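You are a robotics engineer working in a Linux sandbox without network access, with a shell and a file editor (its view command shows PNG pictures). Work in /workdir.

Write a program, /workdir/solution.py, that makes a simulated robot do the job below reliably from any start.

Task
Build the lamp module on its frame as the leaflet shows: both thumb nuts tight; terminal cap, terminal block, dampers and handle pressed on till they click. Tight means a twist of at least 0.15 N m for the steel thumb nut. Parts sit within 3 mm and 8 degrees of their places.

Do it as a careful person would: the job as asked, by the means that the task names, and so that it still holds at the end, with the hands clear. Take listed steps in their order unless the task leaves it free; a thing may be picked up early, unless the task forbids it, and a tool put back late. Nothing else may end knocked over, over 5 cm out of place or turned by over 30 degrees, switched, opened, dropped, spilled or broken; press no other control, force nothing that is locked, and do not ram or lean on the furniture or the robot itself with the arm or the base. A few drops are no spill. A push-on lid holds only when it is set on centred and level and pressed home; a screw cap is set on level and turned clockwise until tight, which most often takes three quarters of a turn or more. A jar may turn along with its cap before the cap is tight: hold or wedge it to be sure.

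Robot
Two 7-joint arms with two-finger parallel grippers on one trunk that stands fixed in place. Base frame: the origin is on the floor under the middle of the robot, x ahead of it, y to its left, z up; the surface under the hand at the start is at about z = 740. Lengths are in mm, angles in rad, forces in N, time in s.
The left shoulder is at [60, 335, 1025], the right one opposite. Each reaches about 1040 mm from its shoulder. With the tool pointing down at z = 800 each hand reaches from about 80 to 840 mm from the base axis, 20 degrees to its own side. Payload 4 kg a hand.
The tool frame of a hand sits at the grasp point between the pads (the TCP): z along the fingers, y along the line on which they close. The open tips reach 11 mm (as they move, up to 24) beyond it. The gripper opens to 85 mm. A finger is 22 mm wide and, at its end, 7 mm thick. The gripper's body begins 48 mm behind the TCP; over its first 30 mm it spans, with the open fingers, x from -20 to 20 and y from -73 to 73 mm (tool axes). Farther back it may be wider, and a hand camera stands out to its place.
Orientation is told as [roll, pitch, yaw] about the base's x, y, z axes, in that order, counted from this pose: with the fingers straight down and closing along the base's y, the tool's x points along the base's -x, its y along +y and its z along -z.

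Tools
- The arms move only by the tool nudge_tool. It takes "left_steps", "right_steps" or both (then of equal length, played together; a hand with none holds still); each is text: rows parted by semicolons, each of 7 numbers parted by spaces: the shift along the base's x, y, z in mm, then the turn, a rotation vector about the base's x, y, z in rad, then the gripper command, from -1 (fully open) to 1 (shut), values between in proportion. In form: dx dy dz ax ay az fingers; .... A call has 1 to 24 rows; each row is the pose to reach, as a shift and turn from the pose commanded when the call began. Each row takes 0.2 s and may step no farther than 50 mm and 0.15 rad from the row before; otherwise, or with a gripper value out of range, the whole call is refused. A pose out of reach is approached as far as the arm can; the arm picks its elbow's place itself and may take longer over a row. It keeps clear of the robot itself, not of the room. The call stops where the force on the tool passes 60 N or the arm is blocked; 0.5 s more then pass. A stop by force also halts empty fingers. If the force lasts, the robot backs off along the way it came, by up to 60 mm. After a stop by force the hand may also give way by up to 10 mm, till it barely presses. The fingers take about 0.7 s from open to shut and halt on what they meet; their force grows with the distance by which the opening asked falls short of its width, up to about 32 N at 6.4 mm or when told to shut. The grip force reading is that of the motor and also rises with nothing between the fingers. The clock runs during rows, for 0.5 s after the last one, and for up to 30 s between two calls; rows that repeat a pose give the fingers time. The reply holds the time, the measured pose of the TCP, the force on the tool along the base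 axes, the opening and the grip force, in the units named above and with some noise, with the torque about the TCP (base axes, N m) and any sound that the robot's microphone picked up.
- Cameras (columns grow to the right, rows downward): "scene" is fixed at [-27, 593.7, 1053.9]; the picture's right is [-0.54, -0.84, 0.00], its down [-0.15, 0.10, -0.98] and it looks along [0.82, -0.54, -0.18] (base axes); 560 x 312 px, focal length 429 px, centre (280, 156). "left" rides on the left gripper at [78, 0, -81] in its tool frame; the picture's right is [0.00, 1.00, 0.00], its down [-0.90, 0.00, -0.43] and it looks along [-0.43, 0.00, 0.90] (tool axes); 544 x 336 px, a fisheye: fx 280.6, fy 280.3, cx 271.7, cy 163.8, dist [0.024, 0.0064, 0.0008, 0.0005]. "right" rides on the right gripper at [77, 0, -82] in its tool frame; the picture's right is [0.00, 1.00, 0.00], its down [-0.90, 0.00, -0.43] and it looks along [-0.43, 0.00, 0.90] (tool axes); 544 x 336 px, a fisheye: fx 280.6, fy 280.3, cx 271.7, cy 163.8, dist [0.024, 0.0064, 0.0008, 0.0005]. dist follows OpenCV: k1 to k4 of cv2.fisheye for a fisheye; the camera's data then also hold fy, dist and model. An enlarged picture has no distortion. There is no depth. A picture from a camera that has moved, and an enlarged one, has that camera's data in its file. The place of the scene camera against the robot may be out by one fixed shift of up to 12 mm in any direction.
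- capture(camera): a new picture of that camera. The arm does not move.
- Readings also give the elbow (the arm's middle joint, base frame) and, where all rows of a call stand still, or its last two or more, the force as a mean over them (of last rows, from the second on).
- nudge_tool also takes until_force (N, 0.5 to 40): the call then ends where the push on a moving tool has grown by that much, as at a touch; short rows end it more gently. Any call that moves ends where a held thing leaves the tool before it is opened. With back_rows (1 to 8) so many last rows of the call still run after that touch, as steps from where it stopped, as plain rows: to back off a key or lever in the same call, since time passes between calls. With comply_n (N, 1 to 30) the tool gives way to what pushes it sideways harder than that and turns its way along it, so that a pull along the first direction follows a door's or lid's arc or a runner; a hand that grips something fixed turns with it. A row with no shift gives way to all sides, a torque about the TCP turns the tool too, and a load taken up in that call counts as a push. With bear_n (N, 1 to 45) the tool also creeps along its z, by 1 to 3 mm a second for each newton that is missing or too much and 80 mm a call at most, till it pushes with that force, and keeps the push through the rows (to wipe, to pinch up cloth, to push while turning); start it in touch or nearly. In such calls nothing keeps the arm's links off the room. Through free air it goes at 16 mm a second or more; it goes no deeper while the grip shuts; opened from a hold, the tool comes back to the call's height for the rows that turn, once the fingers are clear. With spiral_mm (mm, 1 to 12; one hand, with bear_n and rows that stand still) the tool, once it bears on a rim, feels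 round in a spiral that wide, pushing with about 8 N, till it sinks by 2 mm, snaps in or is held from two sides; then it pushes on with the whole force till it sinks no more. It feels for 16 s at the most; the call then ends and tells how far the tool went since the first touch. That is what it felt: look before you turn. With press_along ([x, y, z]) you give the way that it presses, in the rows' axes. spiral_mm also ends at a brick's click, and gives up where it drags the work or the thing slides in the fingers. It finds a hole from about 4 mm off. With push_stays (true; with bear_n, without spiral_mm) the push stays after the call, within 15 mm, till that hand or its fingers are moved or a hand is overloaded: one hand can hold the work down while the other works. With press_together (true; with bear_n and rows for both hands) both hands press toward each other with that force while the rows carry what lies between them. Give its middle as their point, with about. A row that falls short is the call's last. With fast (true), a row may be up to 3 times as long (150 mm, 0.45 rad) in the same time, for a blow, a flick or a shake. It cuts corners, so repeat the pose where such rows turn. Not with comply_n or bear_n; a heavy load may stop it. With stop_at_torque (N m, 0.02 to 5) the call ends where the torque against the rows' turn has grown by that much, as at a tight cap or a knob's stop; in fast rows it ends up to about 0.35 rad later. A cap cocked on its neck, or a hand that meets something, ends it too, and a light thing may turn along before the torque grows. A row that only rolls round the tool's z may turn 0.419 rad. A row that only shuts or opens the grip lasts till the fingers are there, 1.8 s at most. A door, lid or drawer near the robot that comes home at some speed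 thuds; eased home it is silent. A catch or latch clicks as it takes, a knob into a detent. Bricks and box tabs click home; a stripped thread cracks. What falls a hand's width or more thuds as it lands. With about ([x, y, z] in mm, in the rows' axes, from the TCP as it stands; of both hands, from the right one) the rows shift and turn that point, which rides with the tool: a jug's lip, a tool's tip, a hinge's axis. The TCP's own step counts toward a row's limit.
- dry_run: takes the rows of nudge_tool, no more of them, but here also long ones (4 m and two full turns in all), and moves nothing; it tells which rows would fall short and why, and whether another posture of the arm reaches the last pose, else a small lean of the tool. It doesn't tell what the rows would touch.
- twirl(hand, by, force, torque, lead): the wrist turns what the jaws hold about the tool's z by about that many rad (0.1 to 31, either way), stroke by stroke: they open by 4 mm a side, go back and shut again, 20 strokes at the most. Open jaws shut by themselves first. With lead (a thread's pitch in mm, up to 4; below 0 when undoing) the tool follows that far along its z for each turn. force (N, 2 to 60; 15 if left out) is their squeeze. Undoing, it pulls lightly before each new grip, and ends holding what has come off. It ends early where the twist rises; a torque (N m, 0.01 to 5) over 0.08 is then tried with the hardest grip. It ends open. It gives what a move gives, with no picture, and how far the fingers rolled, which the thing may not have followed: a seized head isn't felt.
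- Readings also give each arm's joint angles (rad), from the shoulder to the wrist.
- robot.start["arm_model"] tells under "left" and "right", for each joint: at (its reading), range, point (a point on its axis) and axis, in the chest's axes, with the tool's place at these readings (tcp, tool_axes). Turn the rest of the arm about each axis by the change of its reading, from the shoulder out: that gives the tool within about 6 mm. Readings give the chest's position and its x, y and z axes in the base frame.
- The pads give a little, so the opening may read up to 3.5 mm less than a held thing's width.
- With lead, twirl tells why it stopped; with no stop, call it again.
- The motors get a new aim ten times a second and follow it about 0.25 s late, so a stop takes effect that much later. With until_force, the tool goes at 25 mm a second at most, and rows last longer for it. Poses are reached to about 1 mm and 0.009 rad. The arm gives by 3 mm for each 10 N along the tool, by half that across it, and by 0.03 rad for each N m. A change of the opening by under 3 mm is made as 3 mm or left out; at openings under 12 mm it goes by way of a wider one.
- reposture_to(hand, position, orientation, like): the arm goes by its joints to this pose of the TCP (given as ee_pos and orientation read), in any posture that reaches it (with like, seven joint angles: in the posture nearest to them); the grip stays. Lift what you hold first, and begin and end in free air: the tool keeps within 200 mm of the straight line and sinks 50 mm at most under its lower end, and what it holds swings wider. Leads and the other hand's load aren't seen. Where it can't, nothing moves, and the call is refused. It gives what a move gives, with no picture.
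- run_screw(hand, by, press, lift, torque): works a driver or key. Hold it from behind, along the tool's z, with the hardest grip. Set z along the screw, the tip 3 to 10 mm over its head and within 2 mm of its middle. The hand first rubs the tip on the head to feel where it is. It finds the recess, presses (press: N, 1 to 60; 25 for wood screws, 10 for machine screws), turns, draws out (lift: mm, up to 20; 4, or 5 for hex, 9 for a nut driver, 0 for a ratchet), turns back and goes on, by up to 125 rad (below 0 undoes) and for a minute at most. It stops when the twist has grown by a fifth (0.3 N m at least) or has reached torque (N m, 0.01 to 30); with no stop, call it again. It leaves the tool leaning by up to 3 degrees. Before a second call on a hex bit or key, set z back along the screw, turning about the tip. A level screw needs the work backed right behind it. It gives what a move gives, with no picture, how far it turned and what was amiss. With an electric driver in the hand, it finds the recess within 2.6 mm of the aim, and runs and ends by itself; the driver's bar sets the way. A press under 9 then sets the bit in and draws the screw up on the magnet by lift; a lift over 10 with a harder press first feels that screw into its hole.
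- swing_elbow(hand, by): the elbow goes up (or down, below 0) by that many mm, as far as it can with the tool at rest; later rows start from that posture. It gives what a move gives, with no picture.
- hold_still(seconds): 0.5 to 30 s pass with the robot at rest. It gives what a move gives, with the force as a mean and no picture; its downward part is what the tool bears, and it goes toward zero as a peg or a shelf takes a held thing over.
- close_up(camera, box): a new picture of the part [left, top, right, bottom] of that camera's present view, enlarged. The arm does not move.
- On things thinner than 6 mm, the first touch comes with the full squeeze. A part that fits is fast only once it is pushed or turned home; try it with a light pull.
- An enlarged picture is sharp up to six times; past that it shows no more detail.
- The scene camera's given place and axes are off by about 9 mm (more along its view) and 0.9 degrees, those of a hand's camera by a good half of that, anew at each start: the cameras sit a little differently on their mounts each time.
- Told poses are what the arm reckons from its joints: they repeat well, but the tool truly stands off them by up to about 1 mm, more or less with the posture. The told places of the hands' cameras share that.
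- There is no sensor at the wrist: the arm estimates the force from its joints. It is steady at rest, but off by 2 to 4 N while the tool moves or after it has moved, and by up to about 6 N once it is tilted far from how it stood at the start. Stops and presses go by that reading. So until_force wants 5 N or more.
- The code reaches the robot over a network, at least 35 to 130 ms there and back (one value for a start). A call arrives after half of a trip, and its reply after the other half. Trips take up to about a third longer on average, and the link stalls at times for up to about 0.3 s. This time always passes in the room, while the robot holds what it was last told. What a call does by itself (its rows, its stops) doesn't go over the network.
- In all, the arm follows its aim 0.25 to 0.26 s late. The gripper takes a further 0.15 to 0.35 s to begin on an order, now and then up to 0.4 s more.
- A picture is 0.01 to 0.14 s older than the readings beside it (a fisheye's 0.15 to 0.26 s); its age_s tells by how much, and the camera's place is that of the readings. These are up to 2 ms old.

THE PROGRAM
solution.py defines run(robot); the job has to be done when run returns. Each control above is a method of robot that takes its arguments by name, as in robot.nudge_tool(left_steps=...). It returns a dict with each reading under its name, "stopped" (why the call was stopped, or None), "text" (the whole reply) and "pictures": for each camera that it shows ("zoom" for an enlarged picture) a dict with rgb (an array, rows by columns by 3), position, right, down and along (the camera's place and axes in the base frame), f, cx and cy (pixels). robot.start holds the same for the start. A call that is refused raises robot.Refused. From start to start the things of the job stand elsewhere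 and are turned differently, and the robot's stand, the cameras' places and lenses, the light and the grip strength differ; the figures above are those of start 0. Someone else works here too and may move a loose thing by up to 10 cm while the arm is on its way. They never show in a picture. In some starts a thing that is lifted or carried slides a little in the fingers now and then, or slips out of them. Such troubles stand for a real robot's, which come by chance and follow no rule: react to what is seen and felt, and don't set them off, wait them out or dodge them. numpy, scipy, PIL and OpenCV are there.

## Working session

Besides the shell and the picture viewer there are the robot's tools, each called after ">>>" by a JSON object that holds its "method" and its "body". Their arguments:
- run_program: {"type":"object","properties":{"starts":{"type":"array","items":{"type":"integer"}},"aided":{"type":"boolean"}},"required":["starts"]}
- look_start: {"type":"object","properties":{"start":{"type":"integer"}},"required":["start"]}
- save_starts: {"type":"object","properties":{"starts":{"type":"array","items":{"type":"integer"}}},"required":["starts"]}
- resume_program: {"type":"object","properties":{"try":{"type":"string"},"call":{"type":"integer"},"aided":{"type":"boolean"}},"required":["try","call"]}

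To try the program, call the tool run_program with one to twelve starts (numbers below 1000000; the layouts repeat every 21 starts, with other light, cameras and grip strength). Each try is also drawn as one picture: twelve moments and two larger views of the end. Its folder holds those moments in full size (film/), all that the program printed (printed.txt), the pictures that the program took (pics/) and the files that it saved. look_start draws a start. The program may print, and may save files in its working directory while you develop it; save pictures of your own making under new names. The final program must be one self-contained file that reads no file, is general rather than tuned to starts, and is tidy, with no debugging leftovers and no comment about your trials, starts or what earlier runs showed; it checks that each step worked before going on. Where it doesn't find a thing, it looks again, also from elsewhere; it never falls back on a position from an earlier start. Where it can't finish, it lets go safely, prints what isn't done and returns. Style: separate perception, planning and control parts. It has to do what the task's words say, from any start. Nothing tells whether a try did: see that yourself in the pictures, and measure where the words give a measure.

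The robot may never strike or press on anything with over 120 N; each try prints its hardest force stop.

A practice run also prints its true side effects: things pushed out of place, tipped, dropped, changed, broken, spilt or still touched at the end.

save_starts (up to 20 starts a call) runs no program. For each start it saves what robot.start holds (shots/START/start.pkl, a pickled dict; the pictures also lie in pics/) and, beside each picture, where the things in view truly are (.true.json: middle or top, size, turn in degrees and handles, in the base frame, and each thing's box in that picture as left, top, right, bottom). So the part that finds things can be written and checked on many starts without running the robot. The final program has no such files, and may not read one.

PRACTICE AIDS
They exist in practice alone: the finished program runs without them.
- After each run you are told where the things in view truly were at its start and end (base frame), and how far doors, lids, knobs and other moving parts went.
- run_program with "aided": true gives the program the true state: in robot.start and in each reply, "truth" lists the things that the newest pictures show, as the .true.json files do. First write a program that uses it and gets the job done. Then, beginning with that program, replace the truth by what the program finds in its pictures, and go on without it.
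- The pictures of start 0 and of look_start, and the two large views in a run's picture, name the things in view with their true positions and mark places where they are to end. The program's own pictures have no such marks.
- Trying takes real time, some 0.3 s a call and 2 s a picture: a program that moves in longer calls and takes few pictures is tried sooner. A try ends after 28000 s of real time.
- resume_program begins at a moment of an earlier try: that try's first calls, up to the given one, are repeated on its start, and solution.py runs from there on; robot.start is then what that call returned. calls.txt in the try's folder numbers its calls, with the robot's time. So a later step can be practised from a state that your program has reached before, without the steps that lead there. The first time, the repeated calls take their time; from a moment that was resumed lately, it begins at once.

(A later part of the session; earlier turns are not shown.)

```bash
cd /workdir && cat src/h_job.py
```

```text
# ======================================================================================================
# Control: the job
# ======================================================================================================

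SURVEYS = [[(x, y) for y, row in ((-210, 1), (50, 1), (300, -1)) for x in (570, 690, 810)[::row]],
           [(x, y) for y, row in ((-340, 1), (-90, -1), (170, 1), (430, -1)) for x in (540, 650, 760, 870)[::row]]]
SURVEY_BOX = (122, 0, 422, 175)
ASIDES = [(0, 0), (0, 0), (0, 0.7), (0, -0.7), (0.7, 0), (-0.7, 0)]     # tried in turn where a part lands on its guides
PITCH = 0.8             # of the studs
TIGHT = 0.3             # N m: the twist asked for, with room for what the reading may be off
FIRM = 51.0             # N: the hardest push on a part
ATTEMPTS = 6


class Job:
    def __init__(self, robot):
        self.arms = {side: Arm(robot, side) for side in SIDES}
        self.bench = Bench()
        self.eyes = Eyes(self.bench)
        self.steps = list(STEPS)        # those still to do
        self.grasp = None               # by which the part in hand is held
        self.clicks_before = 0          # those heard before the present step
        self.surveyed = False
        self.frame_drawn = False

    @property
    def clicks(self):
        return sum(arm.clicks for arm in self.arms.values())

    def take(self, side):
        """The arm that works next; the other one stands aside."""
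        for arm in self.arms.values():
            if arm.side != side:
                arm.park()
        return self.arms[side]

    # ---- getting ready

    def calibrate(self):
        """Finds how each camera sits on its hand, against another background if need be."""
        for arm in self.arms.values():
            arm.park()
            for _ in range(3):
                if arm.calibrate() > 0.7:
                    break
                arm.move(pose(arm.tool[:3, 3], (0, 0, -0.5 * SIDES[arm.side])) @ pose(-arm.tool[:3, 3]) @ arm.tool)

    def survey(self):
        """Looks over the whole bench, and again from elsewhere if something is missing."""
        views = []
        for spots in SURVEYS:
            for spot in spots:
                arm = self.take("left" if spot[1] > 0 else "right")
                arm.travel(plan_lookout(arm.side, arm.mount, spot), gap=max(arm.gap, 63))
                views.append(arm.view(SURVEY_BOX))
            if not self.bench.recognise(views, [kind for kind, _ in self.steps]):
                break
        if not self.bench.frame:
            raise Trouble("the frame is not found")
        for side in ("right", "left"):
            if side == "left" or not self.arms[side].levelled:
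                arm = self.take(side)
                arm.travel(plan_lookout(side, arm.mount, self.bench.frame.place[:2, 3], 230))
                self.eyes.see_frame(arm)
        self.surveyed = True

    def draw_frame(self):
        """Slides the frame a little, if that brings its seats within better reach."""
        frame, goal = self.bench.frame, plan_frame_place(self.bench)
        plan = goal is not None and plan_transfer(self.bench, frame, goal)
        if plan:
            arm = self.grip(frame, plan)
            self.frame_drawn = True
            arm.move(goal @ inverse(arm.load.place), step=5)
            self.let_go(arm)
            self.eyes.see_frame(arm)
        self.frame_drawn = True

    # ---- handling a part

    def grip(self, thing, plan):
        """Takes hold of a thing.  Returns the arm."""
        arm, self.grasp = self.take(plan.side), plan.grasp
        thing.place = plan.places[0]
        arm.travel(raised(plan.tool, 40), gap=self.grasp.open_gap)
        self.eyes.see_before_grip(arm, thing)
        goal = within_reach(arm.side, thing.place @ self.grasp.part_tool)[0][0]
        arm.move(raised(goal, 28))
        arm.move(goal, step=5, until_force=10)
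        arm.shut()
        if not arm.holds(self.grasp.width):
            raise Trouble(f"the fingers did not close on the {thing.kind.name}")
        self.eyes.see_gripped(arm, thing, self.grasp.part_tool)
        arm.load = Thing(thing.kind, inverse(arm.tool) @ thing.place)
        if thing in self.bench.loose:
            self.bench.loose.remove(thing)
        return arm

    def let_go(self, arm):
        """Opens the fingers and takes the hand away.  Returns the thing that it held."""
        thing, arm.load = arm.held, None
        if thing.kind is FRAME:
            self.bench.frame.place = thing.place
        else:
            self.bench.loose.append(thing)
        arm.open_to(self.grasp.release_gap)
        arm.lift(44)
        return thing

    def check_load(self, arm):
        if not arm.holds(self.grasp.width):
            raise Trouble(f"the {arm.load.kind.name} has slipped from the fingers")
        self.eyes.see_load(arm)

    def carry(self, arm, place):
        """Brings the part in hand over that place, above all that stands on the bench."""
        arm.lift(14)
        height = arm.tool[2, 3] + TABLE + 100 - arm.held.points[:, 2].min()
        arm.travel(at_least(place @ inverse(arm.load.place), height), height, step=25)
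        self.check_load(arm)

    def put_down(self, arm):
        """Stands the part in hand on a free spot of the bench top."""
        plan = plan_putting_down(self.bench, arm.side, arm.load, self.grasp, arm.tool[:3, 3])
        if not plan:
            raise Trouble(f"no way is found to put down the {arm.load.kind.name}")
        self.carry(arm, plan.places[0])
        arm.move(raised(plan.places[0] @ inverse(arm.load.place), 12), step=15)
        arm.lower(18, 6)
        self.let_go(arm)

    def insert(self, arm, seat, aim):
        """Lowers the part in hand to `aim`, which is in or just above its seat (both in the frame's axes)."""
        kind, frame = arm.load.kind, self.bench.frame
        self.carry(arm, frame.place @ pose((*kind.sidestep, 0)) @ aim)
        self.eyes.see_frame(arm)
        if np.abs(apply(self.grasp.part_tool, arm.load.points) - kind.shape.points).max() > 3:
            plan = plan_setting_in(self.bench, arm.side, arm.load, self.grasp, frame.place @ seat)
            if not plan:
                raise Trouble(f"the {kind.name} lies awkwardly in the hand")
            aim = inverse(frame.place) @ plan.places[0]
        drop = aim[2, 3] - seat[2, 3]
        seat, hover = raised(aim, -drop), max(kind.entry, drop) + 3
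        beside = raised(frame.place @ pose((*kind.sidestep, 0)) @ seat @ inverse(arm.load.place), hover)
        arm.travel(raised(beside, 22), arm.tool[2, 3], step=25)
        arm.move(beside, raised(frame.place @ seat @ inverse(arm.load.place), hover), step=5, until_force=10)
        for aside in ASIDES:
            self.check_load(arm)
            goal = self.eyes.see_seat(arm, seat)
            arm.line_up(raised(goal @ pose((*aside, 0)) @ inverse(arm.load.place), hover))
            arm.lower(hover - drop if drop > 1 else hover + 8, 8)
            if arm.held.error(goal)[1] < drop + kind.rest + min(kind.entry / 2.5, 2.2):
                return
            arm.move(raised(goal @ inverse(arm.load.place), hover + 4), raised(goal @ inverse(arm.load.place), hover), step=4)
        raise Trouble(f"the {kind.name} does not go into its seat")

    def bring(self, kind, seat):
        """Fetches the handiest part of this kind and lets it go in its seat.  Returns the arm and the part."""
        goal = self.bench.frame.place @ seat
        things = [thing for thing in self.bench.loose if thing.kind is kind]
        things = [thing for thing in things if overlaps(thing, self.bench.frame)] or things
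        if not things:
            raise Trouble(f"no {kind.name} is seen")
        plans = [(plan, thing) for thing in things for plan in [plan_transfer(self.bench, thing, goal)] if plan]
        if not plans:
            raise Trouble(f"no way is found to fetch the {kind.name}")
        plan, thing = min(plans, key=lambda pair: pair[0].cost)
        aim = inverse(self.bench.frame.place) @ plan.places[1]
        arm = self.grip(thing, plan)
        self.insert(arm, seat, aim)
        return arm, self.let_go(arm)

    # ---- fastening

    def press_home(self, arm, thing, seat):
        """Presses on a part with shut finger tips, harder each time, until it clicks.  Returns the arm that did it."""
        goal = self.bench.frame.place @ seat
        plan = plan_press(self.bench, thing, goal, [arm.side]) or plan_press(self.bench, thing, goal)
        if not plan:
            raise Trouble(f"no way is found to press on the {thing.kind.name}")
        height = thing.place[2, 3] - goal[2, 3]
        arm = self.take(plan.side)
        arm.travel(raised(plan.tool, height + 15), gap=0)
        arm.move(raised(plan.tool, height + 3), step=4, until_force=10)
        arm.line_up(raised(plan.tool, height + 3))
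        arm.lower(height + 12, 6)
        arm.press(FIRM)
        arm.lift(50)
        return arm

    def screw_down(self, nut, seat):
        """Turns a nut down its stud until it is tight, while the other hand holds the frame."""
        turning, stroke = plan_turning(self.bench, nut)
        holding = turning and plan_holding(self.bench, turning, stroke)
        if not holding:
            raise Trouble("no way is found to turn the thumb nut")
        holder = self.take(holding.side)
        holder.travel(raised(holding.tool, 15), gap=0)
        holder.lower(22, 6, step=3)
        holder.bear_down(15)
        arm, grasp, heading = self.arms[turning.side], turning.grasp, yaw_of(turning.places[0])
        arm.travel(raised(turning.tool, 40), gap=grasp.release_gap)
        stops = 0
        for number in range(30):
            goal = self.eyes.see_in_seat(arm, nut, seat, play=0.15)
            axis, height = upright(*nut.place[:3, 3], heading), nut.place[2, 3] - goal[2, 3]
            if number == 0:
                arm.move(raised(axis @ grasp.part_tool, 20))
                arm.move(axis @ grasp.part_tool, step=5, until_force=10)
            free_strokes = min(int((height - 0.4) / PITCH * 2 * np.pi / (stroke[0] - stroke[1])), 8)
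            for _ in range(free_strokes):
                arm.stroke(axis, grasp, stroke)
            if free_strokes < 1:
                stops += arm.stroke(axis, grasp, stroke, TIGHT)
            if stops == 3:
                break
        arm.move(axis @ grasp.part_tool)
        arm.lift(44)
        arm.park()
        holder.lift(55)
        if stops < 3:
            raise Trouble("the thumb nut does not come tight")

    # ---- the steps

    def mount(self, kind, seat):
        """One step of the leaflet, from wherever an earlier attempt left it."""
        goal = self.bench.frame.place @ seat
        thing = next((thing for thing in self.bench.loose if thing.kind is kind and thing.has_entered(goal)), None)
        if thing and (kind.fastening != "loose" or thing.is_seated(goal)):
            arm = self.arms["left"]
        else:
            arm, thing = self.bring(kind, seat)
        if not thing.has_entered(self.eyes.see_in_seat(arm, thing, seat)):
            raise Trouble(f"the {kind.name} has not stayed in its seat")
        if kind.fastening == "click":
            self.eyes.see_in_seat(self.press_home(arm, thing, seat), thing, seat)
            if self.clicks == self.clicks_before:
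                raise Trouble(f"the {kind.name} has not clicked")
        if kind.fastening == "thread":
            self.screw_down(thing, seat)
        if not thing.is_seated(self.bench.frame.place @ seat):
            raise Trouble(f"the {kind.name} is not down in its seat")
        self.bench.loose.remove(thing)
        self.bench.built.append((kind, seat))
        self.clicks_before = self.clicks

    def clear_hands(self):
        """After trouble: puts down what is held, and takes both hands up from the work."""
        for arm in sorted(self.arms.values(), key=lambda arm: arm.gap < 2):
            if arm.load and arm.load.kind is not FRAME:
                arm.shut()
                if arm.holds(self.grasp.width):
                    self.put_down(arm)
            arm.load = None
            if arm.tool[2, 3] < Arm.CLEAR - 5:
                if arm.fingers > 0.99 and arm.gap > 2:
                    arm.open_to(min(arm.gap + 7, 85))
                arm.lift(Arm.CLEAR - arm.tool[2, 3])

    def build(self):
        """Works through the steps.  After any trouble it looks anew and tries the step again."""
        self.calibrate()
        failures = 0
        while self.steps and failures < ATTEMPTS:
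            try:
                if not self.surveyed:
                    self.clear_hands()
                    self.survey()
                if not self.frame_drawn:
                    self.draw_frame()
                self.mount(*self.steps[0])
                self.steps, failures = self.steps[1:], 0
            except Trouble as trouble:
                print(f"{self.steps[0][0].name}: {trouble}")
                self.surveyed, failures = False, failures + 1

    def finish(self):
        self.clear_hands()
        for arm in self.arms.values():
            arm.park()


def run(robot):
    job = Job(robot)
    job.build()
    job.finish()
    print("Not done: " + ", ".join(kind.name for kind, _ in job.steps) if job.steps else "The lamp module is built.")
```

```bash
cd /workdir && cat src/g_arm.py
```

```text
# ======================================================================================================
# Control: one arm with its gripper and camera
# ======================================================================================================

def finger_command(gap):
    return float(np.clip(1 - gap / 42.5, -1, 1))


def straight_path(side, start, goal, step):
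    """Tool poses along a line, turning the way round that the last joint allows and leaning where reach asks for it."""
    ends = []
    for tool in (start, goal):
        yaw = middle_yaw(side, tool) + wrist_roll(side, tool)
        ends.append([*tool[:3, 3], *turn_of(tool @ DOWN @ upright(0, 0, 0, -yaw))[:2], yaw])
    change = np.subtract(ends[1], ends[0])
    count = int(max(norm(change[:3]) / step, (norm(change[3:5]) + abs(change[5])) / 0.11)) + 1
    path = [pose(v[:3], (*v[3:5], 0)) @ upright(0, 0, 0, v[5]) @ DOWN for v in np.linspace(*ends, count + 1)[1:]]
    return list(within_reach(side, path, WRIST_REACH + 5)[0])


class Arm:
    CLEAR = TABLE + 135     # at this height of the TCP the empty hand passes over everything

    def __init__(self, robot, side):
        self.robot, self.side = robot, side
        self.lens = robot.start["pictures"][side]
        self.clicks = 0         # how many were heard during its calls
        self.load = None        # the part that it holds, with its pose in the tool's axes
        self.datum = 0.0        # added to told heights, so that the camera sees the bench top at TABLE
        self.levelled = False
        self._read(robot.start)
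        self.fingers = finger_command(self.gap)
        self.told_mount = self.mount = inverse(self.tool) @ told_camera(self.lens)
        self.settled = True

    def _read(self, reply):
        turn = Rotation.from_euler("xyz", reply[self.side + "_orientation"]).as_rotvec()
        self.tool = raised(pose(reply[self.side + "_ee_pos"], turn) @ DOWN, self.datum)
        self.gap = reply[self.side + "_finger_gap"]
        self.force = np.array(reply[self.side + "_ft_force"], float)

    @property
    def held(self):
        """The load as it stands in the room."""
        return Thing(self.load.kind, self.tool @ self.load.place)

    def holds(self, width):
        return abs(self.gap + 1 - width) < 3.5

    def call(self, control, **arguments):
        try:
            reply = getattr(self.robot, control)(**arguments)
        except self.robot.Refused as refusal:
            raise Trouble(f"{control} was refused: {refusal}") from refusal
        self.clicks += any(line.startswith("heard") and ("snap" in line or "click" in line) for line in reply["text"].splitlines())
        if control != "close_up":
            self._read(reply)
            self.settled = control == "hold_still"
        return reply

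    def play(self, rows, **options):
        """Plays rows of shift, turn and gripper command from where the tool stands."""
        text = ";".join(" ".join(f"{v:.4f}" for v in row) for row in rows)
        self.fingers = rows[-1][6]
        return self.call("nudge_tool", **{self.side + "_steps": text}, **options)

    def row_to(self, goal):
        return (*(goal[:3, 3] - self.tool[:3, 3]), *turn_of(goal @ inverse(self.tool)), self.fingers)

    def move(self, *goals, step=45, **options):
        """Goes in straight lines through the goals, which have to be reached."""
        path = [self.tool]
        for goal in goals:
            if not np.allclose(goal, path[-1]):
                path += straight_path(self.side, path[-1], goal, step)
                path.append(path[-1])
        for first in range(1, len(path), 24):
            stopped = self.play([self.row_to(goal) for goal in path[first:first + 24]], **options)["stopped"]
            if stopped:
                raise Trouble(f"the {self.side} hand was stopped: {stopped}")
        if norm(self.tool[:3, 3] - path[-1][:3, 3]) > 6:
            raise Trouble(f"the {self.side} hand fell short")

    def lift(self, height):
        """Goes straight up, slowly at first, also from a touch."""
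        rises = np.unique(np.minimum([4, 8, 12, 16, 24, *range(40, 400, 25)], height))
        stopped = self.play([(0, 0, rise, 0, 0, 0, self.fingers) for rise in (*rises, height)])["stopped"]
        if stopped:
            raise Trouble(f"the {self.side} hand was stopped: {stopped}")

    def travel(self, goal, height=CLEAR, step=45, gap=None):
        """Goes up, sets the fingers to that gap, goes across and down."""
        if gap is not None and abs(gap - self.gap) > 0.5:
            self.move(at_least(self.tool, height), step=step)
            self.open_to(gap)
        self.move(at_least(self.tool, height), at_least(goal, height), goal, step=step)

    def park(self):
        rest = upright(470, 430 * SIDES[self.side], 930, 2.75 * SIDES[self.side]) @ DOWN
        if norm(self.tool[:3, 3] - rest[:3, 3]) > 10:
            self.travel(rest)

    def line_up(self, goal):
        """Makes good what friction in the joints left of a move from above, by coming down anew."""
        goal = within_reach(self.side, goal, WRIST_REACH + 5)[0][0]
        for _ in range(3):
            if norm(self.tool[:2, 3] - goal[:2, 3]) < 0.25 and norm(turn_of(goal @ inverse(self.tool))) < 0.008:
                return
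            self.play([self.row_to(raised(goal, up)) for up in (3, 6, 6, 4, 2, 0, 0)])

    def lower(self, depth, force, step=1.0):
        """Goes straight down until it touches with that force."""
        count = min(int(depth / step) + 1, 24)
        return self.play([(0, 0, -depth * (k + 1) / count, 0, 0, 0, self.fingers) for k in range(count)], until_force=force)

    def press(self, most):
        """Presses down from a touch, harder step by step, until a click is heard or the force is `most`; then eases off.

        The outstretched arm gives outward under load, so the aim is led inward to keep the push straight.
        """
        idle, clicks, total = self.force, self.clicks, np.zeros(3)
        outward = wrist_offset(self.side, self.tool)[:2] / norm(wrist_offset(self.side, self.tool)[:2])
        for _ in range(18):
            push = self.force - idle
            if self.clicks > clicks or push[2] > most:
                break
            depth = np.clip(0.8 * (most + 1 - push[2]), 2, 4.5)
            step = np.append(0.35 * push[:2] - 0.25 * depth * outward, -depth)
            if self.play([(*step * share, 0, 0, 0, self.fingers) for share in (0.5, 1, 1, 1)])["stopped"]:
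                return
            total += step
        self.play([(*-total * share, 0, 0, 0, self.fingers) for share in np.linspace(0.125, 1, 8)])

    def bear_down(self, force):
        """Presses down and keeps the push until this hand moves again."""
        self.play([(0, 0, 0, 0, 0, 0, self.fingers)] * 6, bear_n=force, press_along=[0, 0, -1], push_stays=True)

    def stroke(self, axis, grasp, angles, torque=None):
        """One stroke at a nut: back with open fingers, shut, clockwise, open.  Tells whether that torque stopped it."""
        def rows(first, last, step, fingers):
            between = np.linspace(first, last, int(np.ceil(abs(last - first) / step)) + 1)[1:]
            return [(*self.row_to(axis @ upright(0, 0, 0, angle) @ grasp.part_tool)[:6], fingers) for angle in between]

        opened = finger_command(grasp.release_gap)
        back = rows(wrap(yaw_of(self.tool @ DOWN) - yaw_of(axis @ grasp.part_tool @ DOWN)), angles[0], 0.145, opened)
        back.append((*back[-1][:6], 1.0))
        if torque is None:
            turn = rows(*angles, 0.145, 1.0)
            self.play(back + turn + [(*turn[-1][:6], opened)])
            return False
        self.play(back)
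        stopped = self.play(rows(*angles, 0.07, 1.0), stop_at_torque=torque)["stopped"]
        self.call("hold_still", seconds=0.5)
        self.open_to(grasp.release_gap)
        return bool(stopped)

    def open_to(self, gap):
        self.play([(0, 0, 0, 0, 0, 0, finger_command(gap))])

    def shut(self):
        self.open_to(0)

    def picture(self, box):
        if not self.settled:
            self.call("hold_still", seconds=0.5)
        return self.call("close_up", camera=self.side, box=[int(round(v)) for v in box])["pictures"]["zoom"]

    def view(self, box):
        return View(self.picture(box), self.told_mount, self.mount, self.gap, self.datum)

    def look_at(self, points, margin):
        """An enlarged view that holds these points with a margin (mm) round them."""
        lens, points = self.lens, apply(inverse(self.tool @ self.mount), points)
        pixels = fisheye_pixels(points, [lens["f"], lens["fy"]], [lens["cx"], lens["cy"]], lens["dist"])
        middle = np.clip((pixels.min(0) + pixels.max(0)) / 2, [100, 45], [444, 290])
        half = np.maximum(np.ptp(pixels, axis=0) / 2 + margin * lens["f"] / norm(points.mean(0)), 45)
        half = np.maximum(half, 0.6 * half.max())
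        return self.view([*np.maximum(middle - half, [50, 0]), *np.minimum(middle + half, [494, 336])])

    def level(self, rise):
        self.datum, self.tool, self.levelled = self.datum + rise, raised(self.tool, rise), True

    def calibrate(self):
        """Finds how the camera sits on the hand.  Returns the support of that fit."""
        shots, told = [], []
        for gap, box in ((17, (202, 170, 342, 320)), (64, (142, 150, 402, 336))):
            self.open_to(gap)
            shots.append((self.picture(box), self.gap))
            told.append(inverse(self.tool) @ told_camera(shots[-1][0]))
        told.append(self.told_mount)
        self.told_mount = pose(np.mean([m[:3, 3] for m in told], 0), np.mean([turn_of(m) for m in told], 0))
        views = [View(picture, self.told_mount, self.told_mount, gap) for picture, gap in shots]
        self.mount, support = fit_mount(views, self.told_mount)
        return support
```

```bash
cd /workdir && cat src/a_base.py src/b_models.py src/b_parts.py
```

```text
"""Builds the lamp module on its frame, in the order of the leaflet.

Lengths are in mm, angles in rad, forces in N.  A pose is a 4 x 4 matrix; `a_b` is the pose of b in a's axes.
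"""
import dataclasses
import functools
import itertools

import cv2
import numpy as np
from scipy.spatial import ConvexHull, cKDTree
from scipy.spatial.transform import Rotation


class Trouble(Exception):
    """A move or a check went wrong; the step may be tried again."""


# ======================================================================================================
# Geometry
# ======================================================================================================

UP = np.array([0.0, 0.0, 1.0])
DOWN = np.diag([-1.0, 1.0, -1.0, 1.0])      # the tool's axes at orientation zero


def pose(shift=(0, 0, 0), turn=(0, 0, 0)):
    """Pose from a shift and a rotation vector."""
    m = np.eye(4)
    m[:3, :3] = cv2.Rodrigues(np.array(turn, float))[0]
    m[:3, 3] = shift
    return m


def poses(values):
    """Poses from rows of three shifts and a rotation vector."""
    m = np.tile(np.eye(4), (len(values), 1, 1))
    m[:, :3, :3], m[:, :3, 3] = Rotation.from_rotvec(values[:, 3:]).as_matrix(), values[:, :3]
    return m


def upright(x, y, z, yaw=0.0):
    return pose((x, y, z), (0, 0, yaw))


def raised(m, height):
    return pose((0, 0, height)) @ m


def at_least(m, height):
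    return raised(m, max(height - m[2, 3], 0))


def inverse(m):
    out = np.eye(4)
    out[:3, :3] = m[:3, :3].T
    out[:3, 3] = -m[:3, :3].T @ m[:3, 3]
    return out


def apply(m, points):
    return np.asarray(points, float) @ m[:3, :3].T + m[:3, 3]


def turn_of(m):
    return Rotation.from_matrix(m[:3, :3]).as_rotvec()


def yaw_of(m):
    return np.arctan2(m[..., 1, 0] - m[..., 0, 1], m[..., 0, 0] + m[..., 1, 1])


def tilt_of(m):
    return np.arccos(np.clip(m[..., 2, 2], -1, 1))


def wrap(angle, period=2 * np.pi):
    return (angle + period / 2) % period - period / 2


def norm(v):
    return float(np.linalg.norm(v))


def grid(*ranges):
    """All combinations of values from ranges given as (half width, step)."""
    return np.array(list(itertools.product(*[np.arange(-(half // step), half // step + 0.5) * step
                                             for half, step in ranges])))


def box(x0, x1, y0, y1, z0, z1, bevel=0.0):
    """Corner points of a box whose edges are bevelled."""
    low, high = np.minimum([x0, y0, z0], [x1, y1, z1]), np.maximum([x0, y0, z0], [x1, y1, z1])
    signs = np.array(list(itertools.product((-1, 1), repeat=3)), float)
    middle, half = (low + high) / 2, (high - low) / 2
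    if not bevel:
        return middle + signs * half
    return np.vstack([middle + signs * (half - bevel * (1 - axis)) for axis in np.eye(3)])


def circle(x, y, z, radius, n=32):
    a = np.arange(n) * 2 * np.pi / n
    return np.column_stack([x + radius * np.cos(a), y + radius * np.sin(a), np.full(n, z)])


def lathe(x, y, profile, n=32):
    """Points of an upright round body; profile lists (radius, height)."""
    return np.vstack([circle(x, y, z, r, n) for r, z in profile])


def rectangle(x0, x1, y0, y1, z):
    return np.array([[x0, y0, z], [x1, y0, z], [x1, y1, z], [x0, y1, z]], float)


def panel(x0, x1, y, z0, z1):
    """An upright rectangle that faces away from the plane y = 0."""
    return np.array([[x0, y, z0], [x0, y, z1], [x1, y, z1], [x1, y, z0]], float)[::int(np.sign(y))]


class Shape:
    """A rigid thing: convex solids that show edges, flat marks on it, and solids that only hide things."""

    def __init__(self, solids=(), marks=(), hidden=(), creases=True):
        self.points = np.vstack([*solids, *marks, *hidden])
        self.bodies, self.planes, self.balls = [*solids, *hidden], [], []
        edges, first = [], 0
        for number, points in enumerate(solids):
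            edges += self._solid_edges(self._add_solid(points), first, number, creases)
            first += len(points)
        for points in marks:
            facing = np.cross(points[1] - points[0], points[2] - points[1])
            facing /= norm(facing)
            edges += [(first + i, first + (i + 1) % len(points), -1, True, facing, facing) for i in range(len(points))]
            first += len(points)
        for points in hidden:
            self._add_solid(points)
        self.start, self.end, self.owner, self.crease, self.side_a, self.side_b = map(np.array, zip(*edges))

    def _add_solid(self, points):
        hull = ConvexHull(points)
        self.planes.append(np.unique(hull.equations.round(6), axis=0))
        middle = (points.min(0) + points.max(0)) / 2
        self.balls.append((middle, np.linalg.norm(points - middle, axis=1).max()))
        return hull

    @staticmethod
    def _solid_edges(hull, first, number, creases):
        edges = []
        for face, (corners, neighbours) in enumerate(zip(hull.simplices, hull.neighbors)):
            for k, other in enumerate(neighbours):
                a, b = hull.equations[face, :3], hull.equations[other, :3]
                if other > face and a @ b < 0.99999:
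                    i, j = np.delete(corners, k)
                    edges.append((first + i, first + j, number, creases and a @ b < 0.85, a, b))
        return edges

    def hides(self, eye, points, owners=None, margin=0.0):
        """Which points lie behind or inside this shape as seen from eye (all in the shape's axes)."""
        hidden = np.zeros(len(points), bool)
        rays = eye - points
        rays /= np.linalg.norm(rays, axis=1, keepdims=True)
        for number, (planes, (middle, radius)) in enumerate(zip(self.planes, self.balls)):
            near = ~hidden & (np.linalg.norm(np.cross(middle - points, rays), axis=1) < radius + margin)
            if owners is not None:
                near &= owners != number
            if not near.any():
                continue
            height = points[near] @ planes[:, :3].T + planes[:, 3] - margin
            rate = rays[near] @ planes[:, :3].T
            crossing = -height / np.where(np.abs(rate) < 1e-9, 1e-9, rate)
            enter = np.where(rate <= -1e-9, crossing, -np.inf).max(1)
            leave = np.where(rate > -1e-9, crossing, np.inf).min(1)
            hidden[near] = leave > np.maximum(enter, 0.15 + 3 * margin)
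        return hidden

    def edge_samples(self, eye, spacing):
        """Samples on the edges that eye can see: (edge numbers, fractions along them)."""
        a, b = self.points[self.start], self.points[self.end]
        sight = eye - a
        sight /= np.linalg.norm(sight, axis=1, keepdims=True)
        front_a, front_b = (sight * self.side_a).sum(1), (sight * self.side_b).sum(1)
        shown = (front_a * front_b < 0) | (self.crease & (np.minimum(front_a, front_b) > 0.12))
        reach = np.cumsum(np.linalg.norm(b - a, axis=1) * shown)
        along = np.arange(spacing / 2, reach[-1], spacing)
        edges = np.searchsorted(reach, along)
        fractions = 1 - (reach[edges] - along) / np.linalg.norm(b - a, axis=1)[edges]
        seen = ~self.hides(eye, self.at(edges, fractions), self.owner[edges])
        return edges[seen], fractions[seen]

    def at(self, edges, fractions):
        a, b = self.points[self.start[edges]], self.points[self.end[edges]]
        return a + (b - a) * fractions[:, None]


# ======================================================================================================
# What the things look like.  Each has its origin under its middle; the frame has it under the lamp's place.
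# ======================================================================================================

BOTH = (-1, 1)
TABLE = 740.0
FLOOR = 6.0
LABEL = (-54, 0, FLOOR)
STUDS = [(-38, 0), (38, 0)]


def slot_guides(x, y, half_long, half_short, top, along_x):
    boxes = []
    for s in BOTH:
        walls = [(s * half_long, s * (half_long + 2.5), -half_short - 2.5, half_short + 2.5)]
        walls += [(s * (half_long - 3.8), s * half_long, q * half_short, q * (half_short + 2.5)) for q in BOTH]
        for u0, u1, v0, v1 in walls:
            if not along_x:
                u0, u1, v0, v1 = v0, v1, u0, u1
            boxes.append(box(x + u0, x + u1, y + v0, y + v1, FLOOR, top, 0.6))
    return boxes


def corner_guides(half, arm, top):
    return [wall for s in BOTH for q in BOTH
            for wall in (box(s * half, s * (half + 2.5), q * (half - arm), q * (half + 2.5), FLOOR, top, 0.6),
                         box(s * (half - arm), s * half, q * half, q * (half + 2.5), FLOOR, top, 0.6))]


def frame_shape():
    solids = [box(-84, 91, -45, 45, 0, FLOOR - 0.05, 0.8)]
    solids += [box(-84, 91, s * 42.5, s * 45, FLOOR, 10, 0.6) for s in BOTH]
    solids += [box(x, x + 2.5, -42.5, 42.5, FLOOR, 10, 0.6) for x in (-84, 88.5)]
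    for x, y in STUDS:
        solids += [lathe(x, y, [(4.45, FLOOR), (4.45, 25.1)], 20), lathe(x, y, [(2.5, 25.1), (2.5, 36.5), (1.5, 38)], 20)]
    solids += [lathe(x, s * y, [(2.97, FLOOR), (2.97, 14.6), (2, 16)], 20) for x, y in ((-70, 16), (-54, 31)) for s in BOTH]
    solids += corner_guides(16.6, 4.5, 10) + corner_guides(26.6, 5.5, 26)
    solids += [box(s * 20.2, s * 26.6, q * 20.2, q * 26.6, FLOOR, 20, 0.6) for s in BOTH for q in BOTH]
    solids += slot_guides(0, 35.5, 20.6, 3.1, 17, True) + slot_guides(0, -35.5, 20.6, 3.1, 17, True)
    solids += slot_guides(56, 0, 22.6, 6.1, 16, False) + slot_guides(76, 20, 12.6, 8.1, 13, False)
    solids += slot_guides(76, -20, 11.6, 3.1, 16, False)
    marks = [circle(x, s * 35, FLOOR + 0.15, 2.94, 20) for x in (-75, 40) for s in BOTH]
    marks += [rectangle(-61.1, -46.9, -3.55, 3.55, FLOOR + 0.05), circle(0, 0, FLOOR + 0.05, 13.93)]
    return Shape(solids, marks)


def holder_shape():
    slots = [(-55, 20.6, 3.1), (-20, 20.6, 3.1), (18, 22.6, 6.1), (55, 11.6, 3.1)]
    guides = [wall for x, half_long, half_short in slots for wall in slot_guides(x, 0, half_long + 0.5, half_short + 0.5, 17.5, False)]
    return Shape([box(-72, 72, -35, 35, 0, 7.5, 0.8)], hidden=guides, creases=False)


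FRAME_SHAPE = frame_shape()
HOLDER_SHAPE = holder_shape()
DOME = [(22.4 * np.cos(a), 6.1 + 28.2 * np.sin(a)) for a in np.linspace(0.02, 1.16, 14)]
GLASS_SHAPE = Shape([box(-16, 16, -16, 16, 0, 10, 1.0)],
              [circle(0, 0, 10.1, 12.75), rectangle(-15.1, 15.1, -15.1, 15.1, 10.01)], creases=False)
LAMP_SHAPE = Shape([box(-26, 26, -26, 26, 0, 6.4, 0.85), lathe(0, 0, DOME), lathe(0, 0, [(9, 31), (9, 47.1), (8.45, 47.7)]),
              lathe(0, 0, [(2.32, 47.7), (2.32, 54.7), (1.25, 56)], 16)], creases=False)
SCREEN_SHAPE = Shape([box(-20, 20, -2.5, 2.5, 0, 28, 0.87)]
                     + [box(x - 0.53, x + 0.53, -3.5, 3.5, 4.2, 23.8) for x in (np.arange(12) - 5.5) * 2.583],
                     [panel(-16, 16, s * 2.52, 4, 24) for s in BOTH])
PLATE_SHAPE = Shape([box(-46, 46, -28.9, 28.9, 0, 3, 0.3)] + [box(-17.4, 17.4, s * 26.8, s * 29, 3, 14, 0.3) for s in BOTH],
              [circle(0, 0, 3, 23.67), circle(-38, 0, 3, 3.13, 20), circle(38, 0, 3, 3.13, 20)], creases=False)
NUT_SHAPE = Shape([lathe(0, 0, [(7.5, 0), (7.5, 2.65)]), lathe(0, 0, [(5.47, 2.65), (5.47, 20.2)]),
             lathe(0, 0, [(11.28, 20.2), (11.28, 30)])], [circle(0, 0, 30, 2.69, 20)])
CAP_SHAPE = Shape([lathe(0, 0, [(7.7, 0), (7.96, 0.3), (7.96, 15.35), (7.3, 16)])], creases=False)
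DUCT_SHAPE = Shape([box(-22, 22, -5.5, 5.5, 0, 32, 0.85)], creases=False)
BLOCK_SHAPE = Shape([box(-7.5, 7.5, -12, 12, 0, 24, 0.65)],
              [circle(0, s * 6.1, 24.05, r, 20) for s in BOTH for r in (2.2, 3.43)], creases=False)
CARD_SHAPE = Shape([box(-11, 11, -2.5, 2.5, 0, 28, 0.85), box(-4.5, 4.5, -2.9, 2.9, 13.3, 21.9)], creases=False)
DAMPER_SHAPE = Shape([lathe(0, 0, [(7.2, 0), (7.46, 0.3), (7.46, 15.35), (6.8, 16)])], creases=False)
HANDLE_SHAPE = Shape([lathe(0, s * 16, [(5.96, 0), (5.96, 30.5)]) for s in BOTH] + [box(-6, 6, -22.95, 22.95, 28, 39.1, 2.55)],
               creases=False)


def tip_depth(gap):
    """How far the finger tips stand beyond the TCP at this opening."""
    return np.sqrt(57 ** 2 - (gap / 2 - 6) ** 2) - 32.5


def finger_solids(gap, s, corner=4.7):
    """Pad (with corners of that radius), the rib behind it, knuckle and links of one finger, in tool axes."""
    y, tip = gap / 2, tip_depth(gap)
    outline = [(q * (11 - corner * (1 - np.cos(a))), corner * (1 - np.sin(a))) for q in BOTH for a in np.linspace(0, np.pi / 2, 5)]
    pad = [(x, s * (y + out), tip - up) for x, up in outline + [(-11, 37.4), (11, 37.4)] for out in (0, 6.6)]
    rib = [(q * 7.5, s * (y + out), tip - up) for q in BOTH
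           for out, up in ((6.6, 7.1), (10.85, 7.1), (13.25, 10.7), (13.25, 36), (6.6, 36))]
    knuckle = [(q * 14, s * (y + out), tip - up) for q in BOTH
               for out, up in ((1, 38), (14, 36.5), (28, 41), (32, 47), (1, 52), (32, 52))]
    links = [(q * 14, s * (y + out), tip - 52) for q in BOTH for out in (1, 32)]
    links += [(q * 20, s * (y + out), tip - 62) for q in BOTH for out in (0, 38)]
    links += [(q * 20, s * out, -85) for q in BOTH for out in (6, 72)]
    return [np.array(points) for points in (pad, rib, knuckle, links)]


HAND_BODY = [box(-20, 20, -42, 42, -48, -95), box(-42, 42, -44, 44, -92, -190),
             box(56, 102, -20, 20, -74, -122), box(-58, -28, -20, 20, -76, -138)]


@functools.lru_cache(maxsize=64)
def _fingers_shape(gap):
    left, right = finger_solids(gap, -1), finger_solids(gap, 1)
    return Shape(left[:2] + right[:2], hidden=left[2:] + right[2:])


def fingers_shape(gap):
    return _fingers_shape(round(gap, 1))


# ======================================================================================================
# The parts and the leaflet's steps
# ======================================================================================================

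@dataclasses.dataclass(frozen=True)
class Faces:
    """Two opposite faces by which a part may be gripped.  A round part has lines for faces."""
    heading: float              # the way in which the fingers close, in the part's axes
    width: float
    half_length: float
    low: float
    high: float
    floor: float = -np.inf      # the fingers stay above this height on the part
    middle: tuple = (0, 0)


@dataclasses.dataclass(frozen=True, eq=False)
class Kind:
    name: str
    shape: Shape
    colours: tuple
    ways: int                   # so many turns about its upright axis fit the seat alike
    faces: tuple = ()
    entry: float = 0.0          # so high above its seat it first meets guides, pins or studs
    fastening: str = "loose"    # or "click", or "thread"
    sidestep: tuple = (0, 0)    # it comes down this far beside its seat, to pass its neighbours

    @property
    def is_round(self):
        return self.ways == ROUND

    @property
    def rest(self):
        """So high above its seat it stands until it is fastened."""
        return {"loose": 0.0, "click": 1.3, "thread": 5.0}[self.fastening]

    @property
    def height(self):
        return self.shape.points[:, 2].max()

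    @property
    def turns(self):
        return np.array([upright(0, 0, 0, k * 2 * np.pi / self.ways) for k in range(self.ways)])


ROUND = 24
ALONG_X, ALONG_Y = 0.0, np.pi / 2
PALE = ("grey", "cream", "lilac")

FRAME = Kind("frame", FRAME_SHAPE, ("black",), 1,
             tuple(Faces(s * ALONG_Y, 58.2, 4, 17, 25.5, 18, (-25, 0)) for s in BOTH))
HOLDER = Kind("parts holder", HOLDER_SHAPE, PALE, 2)
GLASS = Kind("front glass", GLASS_SHAPE, PALE, 4, (Faces(ALONG_Y, 32, 15, 1, 9),), 4)
LAMP = Kind("lamp", LAMP_SHAPE, PALE, 4, tuple(Faces(k * np.pi / 12, 18, 0, 32, 47, 33.5) for k in range(6)), 6)
SCREEN = Kind("vent screen", SCREEN_SHAPE, ("yellow",), 2,
              (Faces(ALONG_X, 40, 2, 1, 27), Faces(ALONG_Y, 6, 19, 1, 27)), 11)
PLATE = Kind("clamp plate", PLATE_SHAPE, PALE, 2, (Faces(ALONG_Y, 58, 17, 0, 14),), 12.5)
NUT = Kind("thumb nut", NUT_SHAPE, PALE, ROUND, (Faces(ALONG_Y, 22.6, 0, 20, 30, 18),), 10, "thread")
CAP = Kind("terminal cap", CAP_SHAPE, ("orange",), ROUND, (Faces(ALONG_Y, 16, 0, 1, 15),), 8.5, "click")
DUCT = Kind("air duct", DUCT_SHAPE, ("grey",), 2,
            (Faces(ALONG_X, 44, 5, 1, 31), Faces(ALONG_Y, 11, 21, 1, 31)), 10, sidestep=(3, 0))
BLOCK = Kind("terminal block", BLOCK_SHAPE, ("cream", "yellow"), 2,
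             (Faces(ALONG_X, 15, 11, 1, 23), Faces(ALONG_Y, 24, 7, 1, 23)), 7, "click")
CARD = Kind("hour counter card", CARD_SHAPE, ("black", "bench"), 2, (Faces(ALONG_Y, 5.5, 10, 1, 27),), 10)
DAMPER = Kind("damper", DAMPER_SHAPE, ("blue",), ROUND, (Faces(ALONG_Y, 15, 0, 1, 15),), 10, "click", sidestep=(-3, 0))
HANDLE = Kind("handle", HANDLE_SHAPE, ("red",), 2, (Faces(ALONG_X, 12, 21, 29, 38), Faces(ALONG_Y, 46, 4, 30, 37)), 10, "click")

# The kind of part and its seat in the frame's axes, in the leaflet's order.
STEPS = [(GLASS, upright(0, 0, FLOOR)),
         (LAMP, upright(0, 0, 20)),
         *[(SCREEN, upright(0, s * 35.5, FLOOR)) for s in BOTH],
         (PLATE, upright(0, 0, 25.7)),
         *[(NUT, upright(x, y, 28.3)) for x, y in STUDS],
         (CAP, upright(0, 0, 68)),
         (DUCT, upright(56, 0, FLOOR, np.pi / 2)),
         (BLOCK, upright(76, 20, FLOOR)),
         (CARD, upright(76, -20, FLOOR, np.pi / 2)),
         *[(DAMPER, upright(-54, s * 31, FLOOR)) for s in BOTH],
         (HANDLE, upright(-70, 0, FLOOR))]

# Where the flat parts wait, in the holder's axes.
SLOTS = [(kind, upright(x, 0, 8, np.pi / 2)) for kind, x in ((SCREEN, -55), (SCREEN, -20), (DUCT, 18), (CARD, 55))]


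@dataclasses.dataclass(eq=False)
class Thing:
    kind: Kind
    place: np.ndarray

    @property
    def points(self):
        return apply(self.place, self.kind.shape.points)

    @property
    def middle(self):
        return (self.points.min(0) + self.points.max(0)) / 2

    @property
    def solid(self):
        return self.kind.shape, self.place

    def error(self, goal):
        """How far it stands beside and above a pose, and by what angle it is turned from it."""
        offset = inverse(goal) @ self.place
        turn = tilt_of(offset) if self.kind.is_round else min(norm(turn_of(offset @ way)) for way in self.kind.turns)
        return norm(offset[:2, 3]), offset[2, 3], turn

    def has_entered(self, goal):
        """Whether it stands in the guides or on the pin of that seat."""
        beside, above, turn = self.error(goal)
        return beside < 2 and above < self.kind.entry - 2.5 and turn < 0.14

    def is_seated(self, goal):
        beside, above, turn = self.error(goal)
        return beside < 2 and above < 2.2 and turn < 0.08
```

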